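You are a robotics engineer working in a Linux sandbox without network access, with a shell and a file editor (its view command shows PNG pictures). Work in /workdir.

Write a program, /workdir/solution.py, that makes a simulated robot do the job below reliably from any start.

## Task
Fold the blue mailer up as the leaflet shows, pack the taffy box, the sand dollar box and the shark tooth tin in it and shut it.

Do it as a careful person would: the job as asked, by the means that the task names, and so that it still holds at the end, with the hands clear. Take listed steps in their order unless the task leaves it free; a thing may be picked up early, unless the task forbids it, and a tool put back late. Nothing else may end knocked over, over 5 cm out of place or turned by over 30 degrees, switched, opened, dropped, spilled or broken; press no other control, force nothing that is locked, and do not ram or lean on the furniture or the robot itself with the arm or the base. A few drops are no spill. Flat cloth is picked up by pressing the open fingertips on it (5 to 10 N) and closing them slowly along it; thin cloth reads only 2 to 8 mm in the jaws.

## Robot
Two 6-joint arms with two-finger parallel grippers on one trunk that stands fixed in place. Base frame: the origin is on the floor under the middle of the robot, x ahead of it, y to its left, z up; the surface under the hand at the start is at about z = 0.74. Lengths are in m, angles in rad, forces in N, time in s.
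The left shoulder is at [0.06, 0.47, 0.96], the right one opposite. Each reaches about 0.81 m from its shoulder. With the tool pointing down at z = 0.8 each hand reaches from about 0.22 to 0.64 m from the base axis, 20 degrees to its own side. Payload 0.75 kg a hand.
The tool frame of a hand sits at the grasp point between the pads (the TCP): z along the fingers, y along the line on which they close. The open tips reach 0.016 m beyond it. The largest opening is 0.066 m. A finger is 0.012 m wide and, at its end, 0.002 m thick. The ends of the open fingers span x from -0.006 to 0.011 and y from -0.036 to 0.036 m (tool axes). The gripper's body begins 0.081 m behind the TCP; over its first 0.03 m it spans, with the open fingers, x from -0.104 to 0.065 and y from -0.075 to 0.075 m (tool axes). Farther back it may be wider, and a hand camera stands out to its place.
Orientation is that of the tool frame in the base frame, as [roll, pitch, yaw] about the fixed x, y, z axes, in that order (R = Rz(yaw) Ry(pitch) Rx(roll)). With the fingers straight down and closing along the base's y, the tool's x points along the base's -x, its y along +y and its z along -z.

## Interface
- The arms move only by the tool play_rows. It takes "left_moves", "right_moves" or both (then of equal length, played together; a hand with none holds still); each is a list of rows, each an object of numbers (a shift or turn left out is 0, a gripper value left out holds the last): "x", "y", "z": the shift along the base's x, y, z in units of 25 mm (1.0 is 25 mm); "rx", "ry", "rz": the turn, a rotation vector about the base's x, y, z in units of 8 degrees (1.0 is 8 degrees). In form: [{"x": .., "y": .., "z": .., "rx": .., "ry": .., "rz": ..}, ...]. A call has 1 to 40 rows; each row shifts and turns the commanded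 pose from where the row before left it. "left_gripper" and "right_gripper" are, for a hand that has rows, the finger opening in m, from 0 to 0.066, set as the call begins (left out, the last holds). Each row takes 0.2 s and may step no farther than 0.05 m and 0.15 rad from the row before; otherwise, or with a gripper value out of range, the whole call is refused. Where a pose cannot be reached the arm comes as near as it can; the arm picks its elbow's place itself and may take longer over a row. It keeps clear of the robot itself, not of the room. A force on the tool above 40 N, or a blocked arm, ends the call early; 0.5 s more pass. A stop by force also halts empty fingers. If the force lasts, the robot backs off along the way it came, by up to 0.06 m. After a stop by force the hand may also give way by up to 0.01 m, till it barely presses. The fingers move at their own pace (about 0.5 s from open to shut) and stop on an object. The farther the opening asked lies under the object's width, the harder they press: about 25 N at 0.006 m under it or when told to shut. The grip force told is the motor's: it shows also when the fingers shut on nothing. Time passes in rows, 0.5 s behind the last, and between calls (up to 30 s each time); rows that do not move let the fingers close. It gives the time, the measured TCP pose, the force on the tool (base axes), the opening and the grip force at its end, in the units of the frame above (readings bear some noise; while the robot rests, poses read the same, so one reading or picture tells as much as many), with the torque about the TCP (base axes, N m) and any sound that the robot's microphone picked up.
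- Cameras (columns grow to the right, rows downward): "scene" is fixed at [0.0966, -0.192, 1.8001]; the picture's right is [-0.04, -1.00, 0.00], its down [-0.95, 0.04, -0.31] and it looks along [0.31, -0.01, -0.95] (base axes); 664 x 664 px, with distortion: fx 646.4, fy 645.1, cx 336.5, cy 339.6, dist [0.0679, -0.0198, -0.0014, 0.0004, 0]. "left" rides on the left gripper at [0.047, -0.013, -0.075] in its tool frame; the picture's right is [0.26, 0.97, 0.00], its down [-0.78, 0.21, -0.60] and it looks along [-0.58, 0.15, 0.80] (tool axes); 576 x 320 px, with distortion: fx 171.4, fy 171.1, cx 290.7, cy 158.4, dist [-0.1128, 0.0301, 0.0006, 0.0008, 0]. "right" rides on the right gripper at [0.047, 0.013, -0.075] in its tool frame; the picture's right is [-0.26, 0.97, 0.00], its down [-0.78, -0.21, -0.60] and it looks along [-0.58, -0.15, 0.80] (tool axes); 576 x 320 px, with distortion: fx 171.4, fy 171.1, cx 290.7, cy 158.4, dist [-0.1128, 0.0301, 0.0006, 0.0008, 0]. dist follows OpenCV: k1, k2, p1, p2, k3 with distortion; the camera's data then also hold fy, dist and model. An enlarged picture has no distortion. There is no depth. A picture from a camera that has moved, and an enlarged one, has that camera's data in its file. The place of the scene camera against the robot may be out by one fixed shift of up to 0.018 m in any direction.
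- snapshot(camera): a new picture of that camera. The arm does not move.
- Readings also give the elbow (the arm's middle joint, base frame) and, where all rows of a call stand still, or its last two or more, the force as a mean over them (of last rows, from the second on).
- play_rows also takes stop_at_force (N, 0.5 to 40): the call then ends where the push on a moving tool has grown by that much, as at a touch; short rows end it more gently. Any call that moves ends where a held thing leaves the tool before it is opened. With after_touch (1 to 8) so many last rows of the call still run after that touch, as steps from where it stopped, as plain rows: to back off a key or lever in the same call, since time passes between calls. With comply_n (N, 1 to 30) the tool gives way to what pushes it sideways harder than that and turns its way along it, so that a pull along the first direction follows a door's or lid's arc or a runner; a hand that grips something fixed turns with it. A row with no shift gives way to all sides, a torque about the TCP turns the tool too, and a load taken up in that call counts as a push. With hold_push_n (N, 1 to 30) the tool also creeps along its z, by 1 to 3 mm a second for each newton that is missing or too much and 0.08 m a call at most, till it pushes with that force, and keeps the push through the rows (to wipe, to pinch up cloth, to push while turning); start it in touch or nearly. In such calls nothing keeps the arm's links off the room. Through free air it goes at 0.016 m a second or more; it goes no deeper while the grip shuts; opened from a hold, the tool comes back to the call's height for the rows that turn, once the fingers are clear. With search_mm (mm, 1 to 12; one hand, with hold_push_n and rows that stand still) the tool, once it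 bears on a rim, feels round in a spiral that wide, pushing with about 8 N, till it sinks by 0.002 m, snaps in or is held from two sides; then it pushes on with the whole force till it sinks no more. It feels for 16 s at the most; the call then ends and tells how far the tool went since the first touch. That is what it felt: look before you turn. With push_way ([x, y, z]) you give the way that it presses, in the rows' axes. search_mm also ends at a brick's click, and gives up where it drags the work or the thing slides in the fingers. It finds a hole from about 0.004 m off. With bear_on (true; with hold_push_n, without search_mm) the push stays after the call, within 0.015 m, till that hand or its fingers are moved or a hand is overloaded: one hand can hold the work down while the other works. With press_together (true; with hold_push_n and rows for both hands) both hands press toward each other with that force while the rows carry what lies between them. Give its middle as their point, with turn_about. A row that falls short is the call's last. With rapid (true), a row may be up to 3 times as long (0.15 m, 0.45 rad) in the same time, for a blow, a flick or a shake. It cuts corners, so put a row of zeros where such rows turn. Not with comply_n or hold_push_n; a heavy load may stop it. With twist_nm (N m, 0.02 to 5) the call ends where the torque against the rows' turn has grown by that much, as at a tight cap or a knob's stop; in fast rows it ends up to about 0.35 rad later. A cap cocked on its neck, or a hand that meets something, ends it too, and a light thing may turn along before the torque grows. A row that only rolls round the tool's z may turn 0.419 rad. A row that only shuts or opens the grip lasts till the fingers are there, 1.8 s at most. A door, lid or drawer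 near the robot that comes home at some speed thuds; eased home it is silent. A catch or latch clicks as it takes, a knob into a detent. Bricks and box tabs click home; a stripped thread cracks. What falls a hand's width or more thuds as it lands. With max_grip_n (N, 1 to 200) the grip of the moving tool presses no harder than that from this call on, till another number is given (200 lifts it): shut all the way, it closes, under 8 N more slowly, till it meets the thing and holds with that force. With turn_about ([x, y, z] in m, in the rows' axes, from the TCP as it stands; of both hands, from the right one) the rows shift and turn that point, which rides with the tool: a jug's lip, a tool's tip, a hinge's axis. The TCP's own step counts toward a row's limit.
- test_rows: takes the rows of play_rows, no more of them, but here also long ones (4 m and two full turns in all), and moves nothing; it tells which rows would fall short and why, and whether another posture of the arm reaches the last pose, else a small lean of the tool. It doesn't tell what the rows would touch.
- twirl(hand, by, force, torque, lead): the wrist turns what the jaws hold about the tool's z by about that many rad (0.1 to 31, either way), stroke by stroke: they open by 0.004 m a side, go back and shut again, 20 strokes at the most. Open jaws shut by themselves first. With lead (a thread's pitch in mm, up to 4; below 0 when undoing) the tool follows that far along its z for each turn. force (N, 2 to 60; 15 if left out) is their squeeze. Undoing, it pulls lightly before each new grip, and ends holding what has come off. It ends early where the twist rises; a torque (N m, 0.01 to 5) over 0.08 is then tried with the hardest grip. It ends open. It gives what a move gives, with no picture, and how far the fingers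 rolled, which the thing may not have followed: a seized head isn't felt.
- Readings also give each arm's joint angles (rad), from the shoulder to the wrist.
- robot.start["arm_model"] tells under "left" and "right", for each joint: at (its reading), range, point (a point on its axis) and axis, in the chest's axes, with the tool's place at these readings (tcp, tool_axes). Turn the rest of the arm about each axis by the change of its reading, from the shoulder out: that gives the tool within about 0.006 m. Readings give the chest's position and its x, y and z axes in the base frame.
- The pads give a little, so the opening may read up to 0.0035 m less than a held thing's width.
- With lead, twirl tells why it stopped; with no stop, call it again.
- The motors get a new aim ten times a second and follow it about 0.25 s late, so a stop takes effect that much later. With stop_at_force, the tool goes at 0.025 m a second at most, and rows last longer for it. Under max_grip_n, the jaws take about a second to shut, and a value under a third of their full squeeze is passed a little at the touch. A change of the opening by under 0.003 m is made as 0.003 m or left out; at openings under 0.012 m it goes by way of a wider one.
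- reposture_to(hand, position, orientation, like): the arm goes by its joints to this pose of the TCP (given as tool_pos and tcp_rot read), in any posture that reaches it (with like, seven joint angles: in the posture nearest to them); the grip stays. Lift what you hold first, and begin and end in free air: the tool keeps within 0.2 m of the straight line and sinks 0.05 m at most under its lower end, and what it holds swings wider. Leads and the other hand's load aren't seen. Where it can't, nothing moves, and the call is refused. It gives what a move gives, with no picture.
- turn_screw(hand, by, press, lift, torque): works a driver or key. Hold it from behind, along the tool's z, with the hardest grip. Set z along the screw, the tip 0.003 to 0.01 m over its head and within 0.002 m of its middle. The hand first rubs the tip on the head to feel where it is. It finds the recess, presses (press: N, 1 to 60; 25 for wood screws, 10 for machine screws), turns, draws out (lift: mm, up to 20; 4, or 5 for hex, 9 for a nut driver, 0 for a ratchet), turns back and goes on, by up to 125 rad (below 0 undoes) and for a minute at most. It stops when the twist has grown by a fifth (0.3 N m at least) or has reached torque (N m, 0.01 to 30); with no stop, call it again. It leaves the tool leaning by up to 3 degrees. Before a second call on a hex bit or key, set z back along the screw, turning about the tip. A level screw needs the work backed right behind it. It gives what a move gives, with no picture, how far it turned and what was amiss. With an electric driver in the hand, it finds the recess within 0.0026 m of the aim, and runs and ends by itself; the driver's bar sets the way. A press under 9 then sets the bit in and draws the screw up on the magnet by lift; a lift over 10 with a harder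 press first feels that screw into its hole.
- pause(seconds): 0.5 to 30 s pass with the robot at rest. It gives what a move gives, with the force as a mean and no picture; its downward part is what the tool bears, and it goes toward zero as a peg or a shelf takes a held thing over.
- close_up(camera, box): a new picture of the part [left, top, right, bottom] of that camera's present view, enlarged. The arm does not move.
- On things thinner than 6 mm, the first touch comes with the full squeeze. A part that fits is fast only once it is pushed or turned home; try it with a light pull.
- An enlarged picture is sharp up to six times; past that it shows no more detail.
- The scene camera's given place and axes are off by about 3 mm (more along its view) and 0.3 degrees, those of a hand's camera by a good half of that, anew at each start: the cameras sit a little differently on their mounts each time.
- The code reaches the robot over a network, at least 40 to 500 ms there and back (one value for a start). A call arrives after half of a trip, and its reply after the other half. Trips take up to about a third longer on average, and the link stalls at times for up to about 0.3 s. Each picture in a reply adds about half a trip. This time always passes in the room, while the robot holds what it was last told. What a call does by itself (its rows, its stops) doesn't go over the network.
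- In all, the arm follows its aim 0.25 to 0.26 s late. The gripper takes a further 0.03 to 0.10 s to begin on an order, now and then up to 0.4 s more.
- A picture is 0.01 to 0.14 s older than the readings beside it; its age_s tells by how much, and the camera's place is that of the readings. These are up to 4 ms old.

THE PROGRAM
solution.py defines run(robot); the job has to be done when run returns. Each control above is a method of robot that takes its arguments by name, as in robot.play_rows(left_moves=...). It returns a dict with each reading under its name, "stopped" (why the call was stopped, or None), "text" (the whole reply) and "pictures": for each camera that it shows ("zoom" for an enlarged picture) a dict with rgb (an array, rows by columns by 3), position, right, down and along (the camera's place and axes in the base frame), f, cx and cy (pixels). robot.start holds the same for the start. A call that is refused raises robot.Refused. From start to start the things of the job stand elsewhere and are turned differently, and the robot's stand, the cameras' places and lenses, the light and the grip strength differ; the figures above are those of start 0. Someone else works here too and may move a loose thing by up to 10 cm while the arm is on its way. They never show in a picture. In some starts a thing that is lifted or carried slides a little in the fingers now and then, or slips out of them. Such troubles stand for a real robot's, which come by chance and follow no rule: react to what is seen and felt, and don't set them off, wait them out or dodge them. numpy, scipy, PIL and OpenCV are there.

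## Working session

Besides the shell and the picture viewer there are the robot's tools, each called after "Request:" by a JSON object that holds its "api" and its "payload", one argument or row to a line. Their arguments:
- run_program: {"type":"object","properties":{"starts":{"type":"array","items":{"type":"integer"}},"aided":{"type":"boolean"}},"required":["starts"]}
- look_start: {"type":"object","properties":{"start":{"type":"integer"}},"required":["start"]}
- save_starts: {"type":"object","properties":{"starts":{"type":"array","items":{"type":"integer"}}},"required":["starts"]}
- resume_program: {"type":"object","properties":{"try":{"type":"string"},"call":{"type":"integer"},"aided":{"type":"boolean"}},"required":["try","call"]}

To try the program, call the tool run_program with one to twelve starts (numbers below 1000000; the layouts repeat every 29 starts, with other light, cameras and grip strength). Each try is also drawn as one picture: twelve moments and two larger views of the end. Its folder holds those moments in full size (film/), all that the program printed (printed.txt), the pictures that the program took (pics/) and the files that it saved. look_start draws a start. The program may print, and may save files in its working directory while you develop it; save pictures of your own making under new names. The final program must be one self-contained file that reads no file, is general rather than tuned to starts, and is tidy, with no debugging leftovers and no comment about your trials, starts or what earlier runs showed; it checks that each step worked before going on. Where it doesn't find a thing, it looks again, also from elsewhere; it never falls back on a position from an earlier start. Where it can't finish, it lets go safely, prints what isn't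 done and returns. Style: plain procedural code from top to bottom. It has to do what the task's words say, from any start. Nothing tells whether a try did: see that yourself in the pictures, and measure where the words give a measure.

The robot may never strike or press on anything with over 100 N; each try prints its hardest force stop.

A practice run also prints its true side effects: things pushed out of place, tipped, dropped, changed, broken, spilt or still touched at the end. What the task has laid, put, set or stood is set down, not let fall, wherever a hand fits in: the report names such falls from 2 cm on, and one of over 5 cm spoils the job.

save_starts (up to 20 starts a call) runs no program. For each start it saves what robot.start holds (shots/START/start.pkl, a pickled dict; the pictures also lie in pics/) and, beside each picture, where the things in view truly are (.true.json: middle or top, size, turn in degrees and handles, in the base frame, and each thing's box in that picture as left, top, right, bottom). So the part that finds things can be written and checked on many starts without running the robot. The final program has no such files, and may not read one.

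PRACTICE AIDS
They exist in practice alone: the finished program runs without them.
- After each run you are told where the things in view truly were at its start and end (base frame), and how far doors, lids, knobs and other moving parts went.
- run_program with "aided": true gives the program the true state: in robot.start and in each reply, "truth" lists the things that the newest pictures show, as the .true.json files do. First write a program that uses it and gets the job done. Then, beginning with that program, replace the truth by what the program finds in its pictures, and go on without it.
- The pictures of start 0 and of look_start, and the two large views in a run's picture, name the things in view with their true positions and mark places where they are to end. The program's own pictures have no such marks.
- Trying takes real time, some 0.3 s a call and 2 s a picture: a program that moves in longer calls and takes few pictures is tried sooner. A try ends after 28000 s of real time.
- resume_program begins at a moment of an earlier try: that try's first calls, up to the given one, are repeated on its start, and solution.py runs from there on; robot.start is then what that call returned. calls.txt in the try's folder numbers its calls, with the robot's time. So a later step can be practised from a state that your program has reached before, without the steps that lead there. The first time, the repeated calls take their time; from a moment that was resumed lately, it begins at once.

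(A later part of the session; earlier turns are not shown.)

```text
truly, parts that move: blue mailer right lid wing turns from 90 (shut) to 0 (open) degrees: 0 at the start, -0.1 to 172 on the way, 98.6 at the end; blue mailer right back ear turns from 90 (shut) to 0 (open) degrees: 0 at the start, -37.9 to 151.9 on the way, 89.4 at the end; blue mailer tuck flap turns from 90 (shut) to 0 (open) degrees: -0 at the start, -0 to 117.9 on the way, 88.1 at the end; blue mailer lid turns from 90 (shut) to 0 (open) degrees: -0 at the start, -50.6 to 91.5 on the way, 91.5 at the end; blue mailer left outer wall turns from 90 (shut) to 0 (open) degrees: -0 at the start, -0 to 90.3 on the way, 89.5 at the end; blue mailer right inner wall turns from 90 (shut) to 0 (open) degrees: -0 at the start, -0.1 to 109.4 on the way, 84.3 at the end; blue mailer left wall top turns from 90 (shut) to 0 (open) degrees: -0 at the start, -0.7 to 97.1 on the way, 89 at the end; blue mailer left front ear turns from 90 (shut) to 0 (open) degrees: -0 at the start, -37.5 to 161.8 on the way, 89.4 at the end

start 3023: the program ran to its end; ended at 844 s after 539 calls; force stops 0; side effects: none; picture: runs/075_start3023/film.png
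truly, at the start (base frame, m): blue mailer middle [0.337, 0.014, 0.741], turned -127.0 degrees; taffy box middle [0.46, 0.309, 0.748], turned -120.0 degrees; blue mailer inside top [0.34, 0.012, 0.743], turned -127.0 degrees; sand dollar box middle [0.562, -0.231, 0.748], turned -94.0 degrees; shark tooth tin middle [0.408, -0.303, 0.748], turned 61.0 degrees; blue mailer left front ear middle [0.337, 0.147, 0.741], turned to -0.0 degrees (shut 90.0, open 0.0); blue mailer left outer wall middle [0.407, 0.108, 0.741], turned to -0.0 degrees (shut 90.0, open 0.0); blue mailer front wall middle [0.272, 0.062, 0.741], turned to 0.0 degrees (shut 90.0, open 0.0); blue mailer left wall top middle [0.426, 0.134, 0.741], turned to -0.0 degrees (shut 90.0, open 0.0); blue mailer left inner wall middle [0.445, 0.16, 0.741], turned to -0.0 degrees (shut 90.0, open 0.0); blue mailer left back ear middle [0.464, 0.053, 0.741], turned to 0.0 degrees (shut 90.0, open 0.0); blue mailer back wall middle [0.402, -0.034, 0.741], turned to -0.0 degrees (shut 90.0, open 0.0); blue mailer right wall top middle [0.248, -0.106, 0.741], turned to -0.0 degrees (shut 90.0, open 0.0); blue mailer right outer wall middle [0.267, -0.08, 0.741], turned to -0.0 degrees (shut 90.0, open 0.0); blue mailer right inner wall middle [0.229, -0.132, 0.741], turned to -0.0 degrees (shut 90.0, open 0.0); blue mailer right back ear middle [0.336, -0.119, 0.741], turned to 0.0 degrees (shut 90.0, open 0.0)
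truly, at the end (base frame, m): blue mailer middle [0.378, -0.021, 0.741], turned -90.0 degrees; taffy box middle [0.368, 0.453, 0.748], turned 179.0 degrees; blue mailer inside top [0.382, -0.021, 0.743], turned -90.0 degrees; sand dollar box middle [0.465, -0.438, 0.748], turned 179.0 degrees; shark tooth tin middle [0.363, -0.436, 0.748], turned 31.0 degrees; blue mailer right lid wing middle [0.466, -0.119, 0.841], turned to 1.3 degrees (shut 90.0, open 0.0); blue mailer left lid wing middle [0.467, 0.077, 0.841], turned to 1.3 degrees (shut 90.0, open 0.0); blue mailer right inner wall middle [0.377, -0.202, 0.742], turned to -0.0 degrees (shut 90.0, open 0.0); blue mailer right wall top middle [0.377, -0.17, 0.742], turned to 0.1 degrees (shut 90.0, open 0.0); blue mailer left inner wall middle [0.379, 0.161, 0.743], turned to 2.7 degrees (shut 90.0, open 0.0); blue mailer right back ear middle [0.412, -0.107, 0.773], turned to 85.5 degrees (shut 90.0, open 0.0); blue mailer right front ear middle [0.345, -0.106, 0.772], turned to 88.3 degrees (shut 90.0, open 0.0); blue mailer right outer wall middle [0.377, -0.138, 0.742], turned to 0.1 degrees (shut 90.0, open 0.0); blue mailer left wall top middle [0.379, 0.129, 0.742], turned to 0.7 degrees (shut 90.0, open 0.0); blue mailer tuck flap middle [0.506, -0.021, 0.905], turned to 1.1 degrees (shut 90.0, open 0.0); blue mailer left back ear middle [0.413, 0.066, 0.773], turned to 85.0 degrees (shut 90.0, open 0.0)
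truly, parts that move: blue mailer left front ear turns from 90 (shut) to 0 (open) degrees: -0 at the start, -34.5 to 157.1 on the way, 87.8 at the end; blue mailer left outer wall turns from 90 (shut) to 0 (open) degrees: -0 at the start, -0 to 0.3 on the way, 0.1 at the end; blue mailer front wall turns from 90 (shut) to 0 (open) degrees: 0 at the start, 0 to 148.5 on the way, 82.9 at the end; blue mailer left wall top turns from 90 (shut) to 0 (open) degrees: -0 at the start, -1.2 to 1.4 on the way, 0.7 at the end; blue mailer left inner wall turns from 90 (shut) to 0 (open) degrees: -0 at the start, -0 to 3.4 on the way, 2.7 at the end; blue mailer left back ear turns from 90 (shut) to 0 (open) degrees: 0 at the start, -27.9 to 152.6 on the way, 85 at the end; blue mailer back wall turns from 90 (shut) to 0 (open) degrees: -0 at the start, -0.1 to 146.4 on the way, 79.4 at the end; blue mailer right wall top turns from 90 (shut) to 0 (open) degrees: -0 at the start, -0 to 0.2 on the way, 0.1 at the end
setting the taffy box aside: taffy box is not in the fingers
folding the left side: the side wall has stayed flat
folding the left side: the side wall has stayed flat
folding the left side: the side wall has stayed flat
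folding the left side: the side wall has stayed flat
folding the left side: the side wall has stayed flat
Not done: folding the left side and the steps after it

start 3024: the program ran to its end; ended at 839 s after 546 calls; force stops 0; side effects: none; picture: runs/075_start3024/film.png
truly, at the start (base frame, m): blue mailer middle [0.331, -0.031, 0.741], turned -69.0 degrees; taffy box middle [0.614, 0.269, 0.748], turned -145.0 degrees; blue mailer inside top [0.335, -0.029, 0.743], turned -69.0 degrees; sand dollar box middle [0.57, -0.139, 0.748], turned 23.0 degrees; shark tooth tin middle [0.486, -0.273, 0.748], turned -151.0 degrees; blue mailer right inner wall middle [0.396, -0.2, 0.741], turned to -0.0 degrees (shut 90.0, open 0.0); blue mailer right wall top middle [0.384, -0.171, 0.741], turned to -0.0 degrees (shut 90.0, open 0.0); blue mailer right outer wall middle [0.373, -0.141, 0.741], turned to -0.0 degrees (shut 90.0, open 0.0); blue mailer right front ear middle [0.295, -0.159, 0.741], turned to -0.0 degrees (shut 90.0, open 0.0); blue mailer right back ear middle [0.443, -0.103, 0.741], turned to 0.0 degrees (shut 90.0, open 0.0); blue mailer left back ear middle [0.367, 0.098, 0.741], turned to 0.0 degrees (shut 90.0, open 0.0); blue mailer front wall middle [0.256, -0.059, 0.741], turned to 0.0 degrees (shut 90.0, open 0.0); blue mailer left outer wall middle [0.29, 0.079, 0.741], turned to -0.0 degrees (shut 90.0, open 0.0); blue mailer left wall top middle [0.278, 0.109, 0.741], turned to -0.0 degrees (shut 90.0, open 0.0); blue mailer left inner wall middle [0.267, 0.139, 0.741], turned to -0.0 degrees (shut 90.0, open 0.0); blue mailer left lid wing middle [0.446, 0.117, 0.741], turned to 0.0 degrees (shut 90.0, open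 0.0)
truly, at the end (base frame, m): blue mailer middle [0.434, 0.037, 0.789], turned 180.0 degrees; taffy box middle [0.368, 0.454, 0.748], turned 0.0 degrees; blue mailer inside top [0.434, 0.034, 0.786], turned 180.0 degrees; sand dollar box middle [0.364, -0.436, 0.748], turned 180.0 degrees; shark tooth tin middle [0.56, -0.347, 0.748], turned -130.0 degrees; blue mailer tuck flap middle [0.433, -0.166, 0.742], turned to 1.4 degrees (shut 90.0, open 0.0); blue mailer front wall middle [0.434, 0.031, 0.849], turned to 87.5 degrees (shut 90.0, open 0.0); blue mailer right front ear middle [0.344, 0.023, 0.829], turned to 75.7 degrees (shut 90.0, open 0.0); blue mailer right lid wing middle [0.335, -0.091, 0.746], turned to 1.2 degrees (shut 90.0, open 0.0); blue mailer lid middle [0.434, -0.091, 0.745], turned to -8.7 degrees (shut 90.0, open 0.0); blue mailer right outer wall middle [0.317, 0.037, 0.789], turned to 0.3 degrees (shut 90.0, open 0.0); blue mailer right wall top middle [0.284, 0.037, 0.79], turned to 0.3 degrees (shut 90.0, open 0.0); blue mailer left front ear middle [0.52, 0.022, 0.828], turned to 88.0 degrees (shut 90.0, open 0.0); blue mailer right inner wall middle [0.253, 0.037, 0.79], turned to 0.2 degrees (shut 90.0, open 0.0); blue mailer left lid wing middle [0.532, -0.091, 0.745], turned to 1.2 degrees (shut 90.0, open 0.0); blue mailer left inner wall middle [0.534, -0.022, 0.813], turned to 71.1 degrees (shut 90.0, open 0.0)
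truly, parts that move: blue mailer right inner wall turns from 90 (shut) to 0 (open) degrees: -0 at the start, -0 to 0.2 on the way, 0.2 at the end; blue mailer right wall top turns from 90 (shut) to 0 (open) degrees: -0 at the start, -0 to 0.4 on the way, 0.3 at the end; blue mailer right outer wall turns from 90 (shut) to 0 (open) degrees: -0 at the start, -0 to 1.2 on the way, 0.3 at the end; blue mailer right front ear turns from 90 (shut) to 0 (open) degrees: -0 at the start, -26 to 159.3 on the way, 75.7 at the end; blue mailer right back ear turns from 90 (shut) to 0 (open) degrees: 0 at the start, -15.8 to 152.1 on the way, 84.4 at the end; blue mailer left back ear turns from 90 (shut) to 0 (open) degrees: 0 at the start, -15.8 to 149.7 on the way, 83.1 at the end; blue mailer front wall turns from 90 (shut) to 0 (open) degrees: 0 at the start, 0 to 145.7 on the way, 87.5 at the end; blue mailer left outer wall turns from 90 (shut) to 0 (open) degrees: -0 at the start, -0 to 90.5 on the way, 50.7 at the end
setting the shark tooth tin aside: shark tooth tin is not in the fingers
folding the left side: the mailer has moved
folding the left side: the mailer has moved
folding the left side: the mailer has moved
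Not done: folding the left side and the steps after it

start 3025: the program ran to its end; ended at 982 s after 606 calls; force stops 0; side effects: none; picture: runs/075_start3025/film.png
truly, at the start (base frame, m): blue mailer middle [0.362, 0.032, 0.741], turned -91.0 degrees; taffy box middle [0.652, 0.281, 0.748], turned 78.0 degrees; blue mailer inside top [0.366, 0.032, 0.743], turned -91.0 degrees; sand dollar box middle [0.52, -0.211, 0.748], turned -166.0 degrees; shark tooth tin middle [0.434, -0.257, 0.748], turned 108.0 degrees; blue mailer right inner wall middle [0.359, -0.15, 0.741], turned to -0.0 degrees (shut 90.0, open 0.0); blue mailer right wall top middle [0.36, -0.118, 0.741], turned to -0.0 degrees (shut 90.0, open 0.0); blue mailer right outer wall middle [0.36, -0.086, 0.741], turned to -0.0 degrees (shut 90.0, open 0.0); blue mailer right back ear middle [0.439, -0.077, 0.741], turned to 0.0 degrees (shut 90.0, open 0.0); blue mailer right front ear middle [0.281, -0.075, 0.741], turned to -0.0 degrees (shut 90.0, open 0.0); blue mailer left front ear middle [0.284, 0.14, 0.741], turned to -0.0 degrees (shut 90.0, open 0.0); blue mailer left outer wall middle [0.363, 0.149, 0.741], turned to -0.0 degrees (shut 90.0, open 0.0); blue mailer left wall top middle [0.364, 0.182, 0.741], turned to -0.0 degrees (shut 90.0, open 0.0); blue mailer right lid wing middle [0.52, -0.068, 0.741], turned to 0.0 degrees (shut 90.0, open 0.0); blue mailer left inner wall middle [0.364, 0.213, 0.741], turned to -0.0 degrees (shut 90.0, open 0.0); blue mailer front wall middle [0.281, 0.033, 0.741], turned to 0.0 degrees (shut 90.0, open 0.0)
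truly, at the end (base frame, m): blue mailer middle [0.386, 0.005, 0.742], turned -89.0 degrees; blue mailer left wall top middle [0.385, 0.09, 0.799], turned to 92.3 degrees (shut 90.0, open 0.0); blue mailer right wall top middle [0.387, -0.08, 0.799], turned to 94.9 degrees (shut 90.0, open 0.0); blue mailer left outer wall middle [0.385, 0.094, 0.771], turned to 89.5 degrees (shut 90.0, open 0.0); blue mailer right outer wall middle [0.387, -0.084, 0.771], turned to 89.5 degrees (shut 90.0, open 0.0); blue mailer left inner wall middle [0.385, 0.086, 0.771], turned to 87.0 degrees (shut 90.0, open 0.0); blue mailer left lid wing middle [0.386, 0.079, 0.776], turned to 97.5 degrees (shut 90.0, open 0.0); blue mailer right inner wall middle [0.387, -0.076, 0.771], turned to 84.3 degrees (shut 90.0, open 0.0); blue mailer right front ear middle [0.357, -0.08, 0.769], turned to 89.4 degrees (shut 90.0, open 0.0); blue mailer right lid wing middle [0.388, -0.069, 0.776], turned to 98.6 degrees (shut 90.0, open 0.0); blue mailer lid middle [0.386, 0.005, 0.797], turned to 91.5 degrees (shut 90.0, open 0.0); blue mailer back wall middle [0.437, 0.006, 0.771], turned to 91.2 degrees (shut 90.0, open 0.0); blue mailer front wall middle [0.334, 0.004, 0.77], turned to 89.3 degrees (shut 90.0, open 0.0); blue mailer tuck flap middle [0.337, 0.004, 0.769], turned to 88.1 degrees (shut 90.0, open 0.0); leaflet middle [0.722, -0.297, 0.873], turned -101.0 degrees
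truly, parts that move: blue mailer right inner wall turns from 90 (shut) to 0 (open) degrees: -0 at the start, -0 to 110.4 on the way, 84.3 at the end; blue mailer right wall top turns from 90 (shut) to 0 (open) degrees: -0 at the start, -0 to 99.3 on the way, 94.9 at the end; blue mailer right outer wall turns from 90 (shut) to 0 (open) degrees: -0 at the start, -0 to 90.3 on the way, 89.5 at the end; blue mailer right back ear turns from 90 (shut) to 0 (open) degrees: 0 at the start, -32.8 to 151.3 on the way, 89.5 at the end; blue mailer right front ear turns from 90 (shut) to 0 (open) degrees: -0 at the start, -25.7 to 160.7 on the way, 89.4 at the end; blue mailer left front ear turns from 90 (shut) to 0 (open) degrees: -0 at the start, -25.7 to 156.8 on the way, 89.4 at the end; blue mailer left outer wall turns from 90 (shut) to 0 (open) degrees: -0 at the start, -0 to 90.3 on the way, 89.5 at the end; blue mailer left wall top turns from 90 (shut) to 0 (open) degrees: -0 at the start, -1 to 95.5 on the way, 92.3 at the end

start 3026: the program ran to its end; ended at 1112 s after 596 calls; force stops 0; side effects: none; picture: runs/075_start3026/film.png
truly, at the start (base frame, m): blue mailer middle [0.298, -0.112, 0.741], turned -60.0 degrees; taffy box middle [0.403, 0.186, 0.748], turned -172.0 degrees; blue mailer inside top [0.302, -0.11, 0.743], turned -60.0 degrees; sand dollar box middle [0.494, -0.347, 0.748], turned -33.0 degrees; shark tooth tin middle [0.314, -0.375, 0.748], turned 69.0 degrees; blue mailer left back ear middle [0.313, 0.02, 0.741], turned to 0.0 degrees (shut 90.0, open 0.0); blue mailer left outer wall middle [0.24, -0.011, 0.741], turned to -0.0 degrees (shut 90.0, open 0.0); blue mailer left wall top middle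 [0.223, 0.017, 0.741], turned to -0.0 degrees (shut 90.0, open 0.0); blue mailer back wall middle [0.368, -0.072, 0.741], turned to -0.0 degrees (shut 90.0, open 0.0); blue mailer left inner wall middle [0.208, 0.045, 0.741], turned to -0.0 degrees (shut 90.0, open 0.0); blue mailer left lid wing middle [0.388, 0.052, 0.741], turned to 0.0 degrees (shut 90.0, open 0.0); blue mailer left front ear middle [0.176, -0.059, 0.741], turned to -0.0 degrees (shut 90.0, open 0.0); blue mailer lid middle [0.436, -0.033, 0.741], turned to -0.0 degrees (shut 90.0, open 0.0); blue mailer front wall middle [0.229, -0.152, 0.741], turned to 0.0 degrees (shut 90.0, open 0.0); blue mailer right inner wall middle [0.389, -0.269, 0.741], turned to -0.0 degrees (shut 90.0, open 0.0); blue mailer right wall top middle [0.373, -0.242, 0.741], turned to -0.0 degrees (shut 90.0, open 0.0)
truly, at the end (base frame, m): blue mailer middle [0.387, -0.001, 0.741], turned -92.0 degrees; blue mailer left wall top middle [0.389, 0.084, 0.799], turned to 94.1 degrees (shut 90.0, open 0.0); blue mailer right wall top middle [0.384, -0.087, 0.799], turned to 94.6 degrees (shut 90.0, open 0.0); blue mailer left outer wall middle [0.389, 0.087, 0.771], turned to 89.5 degrees (shut 90.0, open 0.0); blue mailer left inner wall middle [0.389, 0.08, 0.771], turned to 85.2 degrees (shut 90.0, open 0.0); blue mailer left lid wing middle [0.39, 0.073, 0.776], turned to 96.1 degrees (shut 90.0, open 0.0); blue mailer right outer wall middle [0.384, -0.09, 0.771], turned to 89.5 degrees (shut 90.0, open 0.0); blue mailer right inner wall middle [0.384, -0.083, 0.771], turned to 84.6 degrees (shut 90.0, open 0.0); blue mailer right lid wing middle [0.385, -0.075, 0.776], turned to 99.5 degrees (shut 90.0, open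 0.0); blue mailer right front ear middle [0.355, -0.086, 0.769], turned to 89.4 degrees (shut 90.0, open 0.0); blue mailer lid middle [0.387, -0.001, 0.797], turned to 91.5 degrees (shut 90.0, open 0.0); blue mailer front wall middle [0.335, 0.0, 0.77], turned to 89.3 degrees (shut 90.0, open 0.0); blue mailer tuck flap middle [0.338, 0.0, 0.769], turned to 88.1 degrees (shut 90.0, open 0.0); blue mailer back wall middle [0.437, -0.003, 0.771], turned to 91.1 degrees (shut 90.0, open 0.0); leaflet middle [0.68, -0.426, 0.873], turned -90.0 degrees
truly, parts that move: blue mailer left back ear turns from 90 (shut) to 0 (open) degrees: 0 at the start, -41.8 to 153 on the way, 89.5 at the end; blue mailer left outer wall turns from 90 (shut) to 0 (open) degrees: -0 at the start, -0 to 90.4 on the way, 89.5 at the end; blue mailer left wall top turns from 90 (shut) to 0 (open) degrees: -0 at the start, -0 to 98.7 on the way, 94.1 at the end; blue mailer back wall turns from 90 (shut) to 0 (open) degrees: -0 at the start, -0 to 150.2 on the way, 91.1 at the end; blue mailer left inner wall turns from 90 (shut) to 0 (open) degrees: -0 at the start, -0.1 to 100.7 on the way, 85.2 at the end; blue mailer left lid wing turns from 90 (shut) to 0 (open) degrees: 0 at the start, -26.7 to 167.1 on the way, 96.1 at the end; blue mailer left front ear turns from 90 (shut) to 0 (open) degrees: -0 at the start, -32.6 to 161.6 on the way, 89.4 at the end; blue mailer lid turns from 90 (shut) to 0 (open) degrees: -0 at the start, -50.9 to 91.5 on the way, 91.5 at the end

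start 3027: the program ran to its end; ended at 997 s after 628 calls; force stops 0; side effects: none; picture: runs/075_start3027/film.png
truly, at the start (base frame, m): blue mailer middle [0.371, 0.086, 0.741], turned -89.0 degrees; taffy box middle [0.502, 0.34, 0.748], turned -82.0 degrees; blue mailer inside top [0.375, 0.086, 0.743], turned -89.0 degrees; sand dollar box middle [0.426, -0.299, 0.748], turned 34.0 degrees; shark tooth tin middle [0.473, -0.127, 0.748], turned -125.0 degrees; blue mailer left front ear middle [0.29, 0.192, 0.741], turned to -0.0 degrees (shut 90.0, open 0.0); blue mailer front wall middle [0.291, 0.085, 0.741], turned to 0.0 degrees (shut 90.0, open 0.0); blue mailer left outer wall middle [0.369, 0.204, 0.741], turned to -0.0 degrees (shut 90.0, open 0.0); blue mailer left wall top middle [0.368, 0.236, 0.741], turned to -0.0 degrees (shut 90.0, open 0.0); blue mailer left inner wall middle [0.368, 0.267, 0.741], turned to -0.0 degrees (shut 90.0, open 0.0); blue mailer left back ear middle [0.448, 0.195, 0.741], turned to 0.0 degrees (shut 90.0, open 0.0); blue mailer back wall middle [0.452, 0.088, 0.741], turned to -0.0 degrees (shut 90.0, open 0.0); blue mailer right front ear middle [0.294, -0.023, 0.741], turned to -0.0 degrees (shut 90.0, open 0.0); blue mailer right outer wall middle [0.373, -0.031, 0.741], turned to -0.0 degrees (shut 90.0, open 0.0); blue mailer right back ear middle [0.452, -0.02, 0.741], turned to 0.0 degrees (shut 90.0, open 0.0); blue mailer left lid wing middle [0.529, 0.187, 0.741], turned to 0.0 degrees (shut 90.0, open 0.0)
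truly, at the end (base frame, m): blue mailer middle [0.407, -0.007, 0.742], turned -102.0 degrees; blue mailer right wall top middle [0.39, -0.09, 0.799], turned to 94.9 degrees (shut 90.0, open 0.0); blue mailer left wall top middle [0.425, 0.076, 0.8], turned to 84.7 degrees (shut 90.0, open 0.0); blue mailer right outer wall middle [0.389, -0.094, 0.771], turned to 89.5 degrees (shut 90.0, open 0.0); blue mailer right inner wall middle [0.39, -0.087, 0.771], turned to 84.3 degrees (shut 90.0, open 0.0); blue mailer right lid wing middle [0.393, -0.08, 0.776], turned to 98.7 degrees (shut 90.0, open 0.0); blue mailer left outer wall middle [0.426, 0.079, 0.771], turned to 89.5 degrees (shut 90.0, open 0.0); blue mailer right front ear middle [0.361, -0.084, 0.769], turned to 89.4 degrees (shut 90.0, open 0.0); blue mailer left inner wall middle [0.424, 0.073, 0.772], turned to 94.5 degrees (shut 90.0, open 0.0); blue mailer left lid wing middle [0.424, 0.067, 0.776], turned to 93.7 degrees (shut 90.0, open 0.0); blue mailer lid middle [0.408, -0.007, 0.797], turned to 91.5 degrees (shut 90.0, open 0.0); blue mailer back wall middle [0.457, -0.018, 0.771], turned to 91.1 degrees (shut 90.0, open 0.0); blue mailer front wall middle [0.357, 0.004, 0.77], turned to 89.3 degrees (shut 90.0, open 0.0); blue mailer tuck flap middle [0.359, 0.003, 0.769], turned to 88.1 degrees (shut 90.0, open 0.0); leaflet middle [0.715, -0.199, 0.873], turned -102.0 degrees
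truly, parts that move: blue mailer left front ear turns from 90 (shut) to 0 (open) degrees: -0 at the start, -30.4 to 158.2 on the way, 89.4 at the end; blue mailer front wall turns from 90 (shut) to 0 (open) degrees: 0 at the start, 0 to 147.5 on the way, 89.3 at the end; blue mailer left outer wall turns from 90 (shut) to 0 (open) degrees: -0 at the start, -0 to 90 on the way, 89.5 at the end; blue mailer left wall top turns from 90 (shut) to 0 (open) degrees: -0 at the start, -1.1 to 98 on the way, 84.7 at the end; blue mailer left inner wall turns from 90 (shut) to 0 (open) degrees: -0 at the start, -0 to 110.3 on the way, 94.5 at the end; blue mailer left back ear turns from 90 (shut) to 0 (open) degrees: 0 at the start, -44.5 to 155.3 on the way, 89.4 at the end; blue mailer back wall turns from 90 (shut) to 0 (open) degrees: -0 at the start, -0 to 151 on the way, 91.1 at the end; blue mailer right front ear turns from 90 (shut) to 0 (open) degrees: -0 at the start, -30.4 to 162.2 on the way, 89.4 at the end
setting the shark tooth tin aside: shark tooth tin is not in the fingers

start 3028: the program ran to its end; ended at 1280 s after 623 calls; force stops 0; side effects: none; picture: runs/075_start3028/film.png
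truly, at the start (base frame, m): blue mailer middle [0.296, 0.047, 0.741], turned -63.0 degrees; taffy box middle [0.592, 0.244, 0.748], turned 80.0 degrees; blue mailer inside top [0.3, 0.049, 0.743], turned -63.0 degrees; sand dollar box middle [0.387, -0.418, 0.748], turned 104.0 degrees; shark tooth tin middle [0.583, -0.136, 0.748], turned -14.0 degrees; blue mailer right inner wall middle [0.38, -0.114, 0.741], turned to -0.0 degrees (shut 90.0, open 0.0); blue mailer right wall top middle [0.365, -0.086, 0.741], turned to -0.0 degrees (shut 90.0, open 0.0); blue mailer back wall middle [0.368, 0.084, 0.741], turned to -0.0 degrees (shut 90.0, open 0.0); blue mailer right outer wall middle [0.351, -0.058, 0.741], turned to -0.0 degrees (shut 90.0, open 0.0); blue mailer right front ear middle [0.276, -0.085, 0.741], turned to -0.0 degrees (shut 90.0, open 0.0); blue mailer left back ear middle [0.317, 0.178, 0.741], turned to 0.0 degrees (shut 90.0, open 0.0); blue mailer lid middle [0.438, 0.12, 0.741], turned to -0.0 degrees (shut 90.0, open 0.0); blue mailer left outer wall middle [0.242, 0.151, 0.741], turned to -0.0 degrees (shut 90.0, open 0.0); blue mailer left lid wing middle [0.393, 0.207, 0.741], turned to 0.0 degrees (shut 90.0, open 0.0); blue mailer right back ear middle [0.416, -0.012, 0.741], turned to 0.0 degrees (shut 90.0, open 0.0); blue mailer left wall top middle [0.227, 0.18, 0.741], turned to -0.0 degrees (shut 90.0, open 0.0)
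truly, at the end (base frame, m): blue mailer middle [0.389, -0.002, 0.742], turned -91.0 degrees; blue mailer left wall top middle [0.391, 0.083, 0.799], turned to 92.8 degrees (shut 90.0, open 0.0); blue mailer right wall top middle [0.387, -0.088, 0.799], turned to 95.0 degrees (shut 90.0, open 0.0); blue mailer left outer wall middle [0.391, 0.086, 0.771], turned to 89.5 degrees (shut 90.0, open 0.0); blue mailer right outer wall middle [0.387, -0.091, 0.771], turned to 89.5 degrees (shut 90.0, open 0.0); blue mailer left inner wall middle [0.391, 0.079, 0.771], turned to 86.5 degrees (shut 90.0, open 0.0); blue mailer left lid wing middle [0.392, 0.073, 0.776], turned to 94.7 degrees (shut 90.0, open 0.0); blue mailer right inner wall middle [0.387, -0.084, 0.771], turned to 84.3 degrees (shut 90.0, open 0.0); blue mailer right front ear middle [0.358, -0.087, 0.769], turned to 89.4 degrees (shut 90.0, open 0.0); blue mailer right lid wing middle [0.389, -0.076, 0.776], turned to 99.4 degrees (shut 90.0, open 0.0); blue mailer lid middle [0.39, -0.003, 0.797], turned to 91.5 degrees (shut 90.0, open 0.0); blue mailer front wall middle [0.337, -0.001, 0.77], turned to 89.3 degrees (shut 90.0, open 0.0); blue mailer tuck flap middle [0.34, -0.001, 0.77], turned to 88.1 degrees (shut 90.0, open 0.0); blue mailer back wall middle [0.44, -0.004, 0.771], turned to 91.1 degrees (shut 90.0, open 0.0); leaflet middle [0.568, -0.627, 0.873], turned -30.0 degrees
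truly, parts that move: blue mailer right inner wall turns from 90 (shut) to 0 (open) degrees: -0 at the start, -0 to 109.9 on the way, 84.3 at the end; blue mailer right wall top turns from 90 (shut) to 0 (open) degrees: -0 at the start, -0.8 to 98.3 on the way, 95 at the end; blue mailer back wall turns from 90 (shut) to 0 (open) degrees: -0 at the start, -0 to 150.6 on the way, 91.1 at the end; blue mailer right outer wall turns from 90 (shut) to 0 (open) degrees: -0 at the start, -0 to 89.9 on the way, 89.5 at the end; blue mailer right front ear turns from 90 (shut) to 0 (open) degrees: -0 at the start, -25.2 to 161.3 on the way, 89.4 at the end; blue mailer left back ear turns from 90 (shut) to 0 (open) degrees: 0 at the start, -43 to 154.7 on the way, 89.5 at the end; blue mailer lid turns from 90 (shut) to 0 (open) degrees: -0 at the start, -51.9 to 91.5 on the way, 91.5 at the end; blue mailer left outer wall turns from 90 (shut) to 0 (open) degrees: -0 at the start, -0 to 90 on the way, 89.5 at the end
packing the taffy box: stopped in row 12 (left hand): the held thing left the tool; the commanded pose is now the measured one

start 3029: the program ran to its end; ended at 1116 s after 677 calls; force stops 0; side effects: none; picture: runs/075_start3029/film.png
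truly, at the start (base frame, m): blue mailer middle [0.328, 0.069, 0.741], turned -97.0 degrees; taffy box middle [0.41, 0.367, 0.748], turned 46.0 degrees; blue mailer inside top [0.332, 0.068, 0.743], turned -97.0 degrees; sand dollar box middle [0.44, -0.159, 0.748], turned -157.0 degrees; shark tooth tin middle [0.289, -0.241, 0.748], turned -163.0 degrees; blue mailer right inner wall middle [0.305, -0.111, 0.741], turned to -0.0 degrees (shut 90.0, open 0.0); blue mailer left wall top middle [0.347, 0.218, 0.741], turned to -0.0 degrees (shut 90.0, open 0.0); blue mailer left outer wall middle [0.343, 0.186, 0.741], turned to -0.0 degrees (shut 90.0, open 0.0); blue mailer left inner wall middle [0.351, 0.249, 0.741], turned to -0.0 degrees (shut 90.0, open 0.0); blue mailer right wall top middle [0.309, -0.08, 0.741], turned to -0.0 degrees (shut 90.0, open 0.0); blue mailer right back ear middle [0.393, -0.048, 0.741], turned to 0.0 degrees (shut 90.0, open 0.0); blue mailer left back ear middle [0.42, 0.165, 0.741], turned to 0.0 degrees (shut 90.0, open 0.0); blue mailer right outer wall middle [0.313, -0.048, 0.741], turned to -0.0 degrees (shut 90.0, open 0.0); blue mailer left front ear middle [0.263, 0.186, 0.741], turned to -0.0 degrees (shut 90.0, open 0.0); blue mailer right lid wing middle [0.474, -0.049, 0.741], turned to 0.0 degrees (shut 90.0, open 0.0); blue mailer left lid wing middle [0.499, 0.146, 0.741], turned to 0.0 degrees (shut 90.0, open 0.0)
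truly, at the end (base frame, m): blue mailer middle [0.39, -0.002, 0.742], turned -92.0 degrees; blue mailer right wall top middle [0.387, -0.087, 0.799], turned to 94.9 degrees (shut 90.0, open 0.0); blue mailer left wall top middle [0.393, 0.083, 0.799], turned to 93.4 degrees (shut 90.0, open 0.0); blue mailer right outer wall middle [0.387, -0.091, 0.771], turned to 89.5 degrees (shut 90.0, open 0.0); blue mailer left outer wall middle [0.393, 0.086, 0.771], turned to 89.5 degrees (shut 90.0, open 0.0); blue mailer right inner wall middle [0.387, -0.084, 0.771], turned to 84.4 degrees (shut 90.0, open 0.0); blue mailer right lid wing middle [0.389, -0.076, 0.776], turned to 98.6 degrees (shut 90.0, open 0.0); blue mailer left inner wall middle [0.393, 0.079, 0.771], turned to 85.9 degrees (shut 90.0, open 0.0); blue mailer right front ear middle [0.358, -0.086, 0.769], turned to 89.4 degrees (shut 90.0, open 0.0); blue mailer left lid wing middle [0.394, 0.072, 0.776], turned to 97.4 degrees (shut 90.0, open 0.0); blue mailer lid middle [0.391, -0.002, 0.797], turned to 91.5 degrees (shut 90.0, open 0.0); blue mailer back wall middle [0.441, -0.004, 0.771], turned to 91.1 degrees (shut 90.0, open 0.0); blue mailer front wall middle [0.338, 0.0, 0.77], turned to 89.3 degrees (shut 90.0, open 0.0); blue mailer tuck flap middle [0.341, 0.0, 0.77], turned to 88.1 degrees (shut 90.0, open 0.0); leaflet middle [0.71, -0.281, 0.873], turned -96.0 degrees
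truly, parts that move: blue mailer right inner wall turns from 90 (shut) to 0 (open) degrees: -0 at the start, -0.1 to 109.8 on the way, 84.4 at the end; blue mailer left wall top turns from 90 (shut) to 0 (open) degrees: -0 at the start, -0.6 to 96.3 on the way, 93.4 at the end; blue mailer left outer wall turns from 90 (shut) to 0 (open) degrees: -0 at the start, -0 to 90.3 on the way, 89.5 at the end; blue mailer left inner wall turns from 90 (shut) to 0 (open) degrees: -0 at the start, -0.1 to 111.2 on the way, 85.9 at the end; blue mailer right wall top turns from 90 (shut) to 0 (open) degrees: -0 at the start, -0 to 99.3 on the way, 94.9 at the end; blue mailer right back ear turns from 90 (shut) to 0 (open) degrees: 0 at the start, -34.2 to 150.7 on the way, 89.5 at the end; blue mailer left back ear turns from 90 (shut) to 0 (open) degrees: 0 at the start, -34.2 to 152.2 on the way, 89.4 at the end; blue mailer right outer wall turns from 90 (shut) to 0 (open) degrees: -0 at the start, -0 to 90.4 on the way, 89.5 at the end
setting the shark tooth tin aside: stopped in row 3 (right hand): the held thing left the tool; the commanded pose is now the measured one
setting the shark tooth tin aside: shark tooth tin is not in the fingers
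packing the shark tooth tin: stopped in row 3 (right hand): the held thing left the tool; the commanded pose is now the measured one
```

```bash
cd /workdir && cat head.py core.py
```

```text
"""Fold the blue mailer up, pack the taffy box, the sand dollar box and the shark tooth tin in it, and shut it.

The flat blank serves to calibrate the arms and the cameras. After each step a model of the mailer's panels is fitted
to the pictures, and a step that has not worked is done again. The mailer's frame has u to its right, v toward its lid
and w upward from the middle of its floor, in mm; hinge angles are in degrees from flat.
"""
from contextlib import suppress

import cv2
import numpy as np
from scipy.ndimage import map_coordinates
from scipy.spatial import ConvexHull
from scipy.spatial.transform import Rotation

S = {}
SIDE = {"left": 1, "right": -1}
OTHER = {"left": "right", "right": "left"}
TABLE = 0.74
OPEN = 0.066
UP = np.array([0, 0, 1.0])
DOWN = np.diag([-1.0, 1.0, -1.0])
UPPER, BEND = np.hypot(0.0596, 0.3), np.arctan2(0.0596, 0.3)
LINKS = np.array([[0, 0, 0], [0.0596, 0, 0.3], [0, 0, 0.2], [0, 0, 0.1], [0, 0, 0.105], [0, 0, 0.095]])
STIFFNESS = np.array([90.0, 265, 227, 40, 80, 30])
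NO_PUSH = np.zeros(3)


class Upset(Exception):
    """A step has gone wrong and may be tried again."""


class GiveUp(Exception):
    """A step can't be done."""


def rot(v):
    return cv2.Rodrigues(np.array(v, float))[0]


def rotvec(R):
    return Rotation.from_matrix(R).as_rotvec()


def about(axis, degrees):
    return rot(np.eye(3)["xyz".index(axis)] * np.radians(degrees))


def unit(v):
    return np.array(v, float) / np.linalg.norm(v)


def aim(z, x):
    """Tool axes with the fingers along z and the camera's side toward x."""
    z = unit(z)
    x = unit(np.array(x, float) - z * np.dot(x, z))
    return np.array([x, np.cross(z, x), z]).T


def shoulder(hand):
    return np.array([0.06, 0.47 * SIDE[hand], 0.96])


def links(hand, q):
    """Places of the joints and of the TCP, and the tool's axes."""
    points, R = [shoulder(hand)], np.eye(3)
    for axis, angle, link in zip((2, 1, 1, 2, 1, 2), q, LINKS):
        R = R @ rot(np.eye(3)[axis] * angle)
        points.append(points[-1] + R @ link)
    return np.array(points), R


def forward(hand, q):
    points, R = links(hand, q)
    return points[-1], R


def inverse(hand, p, R, near=None):
    wrist = p - 0.2 * R[:, 2] - shoulder(hand)
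    d = min(np.linalg.norm(wrist), UPPER + 0.2999)
    q1 = np.arctan2(wrist[1], wrist[0])
    lean = np.arctan2(np.hypot(wrist[0], wrist[1]), wrist[2])
    q2 = lean - np.arccos((UPPER ** 2 + d * d - 0.09) / (2 * UPPER * d)) - BEND
    q3 = lean + np.arccos((0.09 + d * d - UPPER ** 2) / (0.6 * d)) - q2
    M = (rot([0, 0, q1]) @ rot([0, q2 + q3, 0])).T @ R
    q = np.array([q1, q2, q3, np.arctan2(M[1, 2], M[0, 2]), np.arccos(np.clip(M[2, 2], -1, 1)),
                  np.arctan2(M[2, 1], -M[2, 0])])
    if near is None:
        return q
    both = [q, q + [0, 0, 0, np.pi, -2 * q[4], np.pi]]
    for c in both:
        c[[3, 5]] = near[[3, 5]] + (c[[3, 5]] - near[[3, 5]] + np.pi) % (2 * np.pi) - np.pi
    return min(both, key=lambda c: np.abs(c - near).sum())


def true_pose(hand, q, error=None):
    """Where the tool truly is at these joint readings; error: joint offsets, base shift and turn."""
    e = S["error"][hand] if error is None else error
    p, R = forward(hand, q + e[:6])
    Q = rot(e[9:12])
    return shoulder(hand) + e[6:9] + Q @ (p - shoulder(hand)), Q @ R


def joints_for(hand, p, R, near=None):
    e = S["error"][hand]
    Q = rot(e[9:12]).T
    return inverse(hand, shoulder(hand) + Q @ (p - shoulder(hand) - e[6:9]), Q @ R, near) - e[:6]


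def read_pose(hand):
    reply = S["reply"]
    return np.array(reply[hand + "_tool_pos"]), Rotation.from_euler("xyz", reply[hand + "_tcp_rot"]).as_matrix()


def read_joints(hand):
    q = np.array(S["reply"][hand + "_joint angles"])[[0, 1, 3, 4, 5, 6]]
    q[[0, 3, 5]] *= -SIDE[hand]
    return inverse(hand, *read_pose(hand), near=q)


def where(hand):
    return true_pose(hand, read_joints(hand))


def lag(hand, q, way):
    """How far the joints rest from their command: sag, and friction against the way they last moved."""
    points = links(hand, q)[0]
    reach = np.linalg.norm(points[4, :2] - points[0, :2])
    load = 0.45 + 1.45 * reach
    sag = np.array([0, 0.94 * load, 0.38, 0, 0, 0])
    friction = np.array([0.10, 0.70 * load, 0.42, 0.18, 0.22, 0.16])
    return np.radians(sag - friction * way)


def give(hand, q, push):
    """How far the soft joints have to be commanded beyond q for the fingertips to push with that force."""
    points, R = links(hand, q)
    across = [-np.sin(q[0]), np.cos(q[0]), 0]
    forearm = unit(points[4] - points[3])
    axes = np.array([[0, 0, 1], across, across, forearm, R @ [np.sin(q[5]), np.cos(q[5]), 0], R[:, 2]])
    return np.cross(axes, points[-1] + 0.016 * R[:, 2] - points[:-1]) @ push / STIFFNESS


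def between(a, b, t):
    """A way point is a place, axes and, if given, the force that the fingertips exert there."""
    a, b = (*a, NO_PUSH), (*b, NO_PUSH)
    return a[0] + t * (b[0] - a[0]), rot(t * rotvec(b[1] @ a[1].T)) @ a[1], a[2] + t * (b[2] - a[2])


def rows_for(paths, step, turn):
    """Rows that take the hands' true poses through their way points, and the state after each row."""
    rows = {hand: [] for hand in paths}
    states = {hand: [] for hand in paths}
    now = {hand: S["arm"][hand] for hand in paths}
    for i in range(max(len(path) for path in paths.values())):
        ends = {hand: (now[hand]["goal"], path[min(i, len(path) - 1)]) for hand, path in paths.items()}
        n = max(max(np.linalg.norm(b[0] - a[0]) / step, np.linalg.norm(rotvec(b[1] @ a[1].T)) / turn)
                for a, b in ends.values())
        n = max(1, int(np.ceil(n - 1e-6)))
        for k in range(1, n + 1):
            for hand, (a, b) in ends.items():
                old, goal = now[hand], between(a, b, k / n)
                q = joints_for(hand, *goal[:2], near=old["q"])
                q = q + give(hand, q, goal[2])
                ahead = q - old["trail"]
                way = np.clip(old["way"] + 0.75 * ahead / np.radians(0.12), -1, 1)
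                command = forward(hand, q - lag(hand, q, way))
                shift, spin = command[0] - old["command"][0], rotvec(command[1] @ old["command"][1].T)
                over = max(1, np.linalg.norm(shift) / 0.0495, np.linalg.norm(spin) / 0.148)
                shift, spin = shift / over, spin / over
                command = (old["command"][0] + shift, rot(spin) @ old["command"][1])
                now[hand] = {"goal": goal, "q": q, "trail": q - 0.25 * ahead, "way": way, "command": command}
                states[hand].append(now[hand])
                values = np.r_[shift / 0.025, np.degrees(spin) / 8]
                rows[hand].append(dict(zip(("x", "y", "z", "rx", "ry", "rz"), map(float, values))))
    return rows, states


def order(control, **args):
    S["reply"] = getattr(S["robot"], control)(**args)
    S["heard"] += [line for line in S["reply"]["text"].splitlines() if line.startswith("heard")]
    return S["reply"]


def move(paths, step=0.03, turn=0.11, grip=None, **options):
    """Play way points (true poses in the base frame)."""
    rows, states = rows_for(paths, step, turn)
    count = len(next(iter(rows.values())))
    for first in range(0, count, 40):
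        args = {hand + "_moves": rows[hand][first:first + 40] for hand in paths}
        args.update({hand + "_gripper": float(width) for hand, width in (grip or {}).items()})
        reply = order("play_rows", **args, **options)
        if reply["stopped"] or any("out of reach" in key for key in reply):
            for hand in SIDE if reply["stopped"] else paths:
                rest_here(hand)
            if reply["stopped"]:
                raise Upset(reply["stopped"])
            return
        for hand in paths:
            state = states[hand][first:first + 40][-1]
            S["arm"][hand] = dict(state, trail=state["q"])


def rest_here(hand, command=None):
    """Go on from where the hand is; a command that isn't known is estimated, till the next swing."""
    q = read_joints(hand)
    if command is None:
        command = forward(hand, q - lag(hand, q, 0.3))
        S["adrift"].add(hand)
    S["arm"][hand] = {"goal": where(hand), "q": q, "trail": q, "way": np.zeros(6), "command": command}


def trim(*hands):
    """In free air: let the next move start from where the joints have come to rest."""
    for hand in hands:
        S["arm"][hand] = dict(S["arm"][hand], trail=read_joints(hand))


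def swing(hand, p, R):
    """Go by the joints, which also makes the commanded pose known."""
    q = joints_for(hand, p, R)
    p, R = forward(hand, q)
    like = q * [-SIDE[hand], 1, 1, -SIDE[hand], 1, -SIDE[hand]]
    order("reposture_to", hand=hand, position=p.tolist(), like=np.insert(like, 2, 0).tolist(),
          orientation=Rotation.from_matrix(R).as_euler("xyz").tolist())
    S["adrift"].discard(hand)
    rest_here(hand, None if S["reply"]["stopped"] else (p, R))
```

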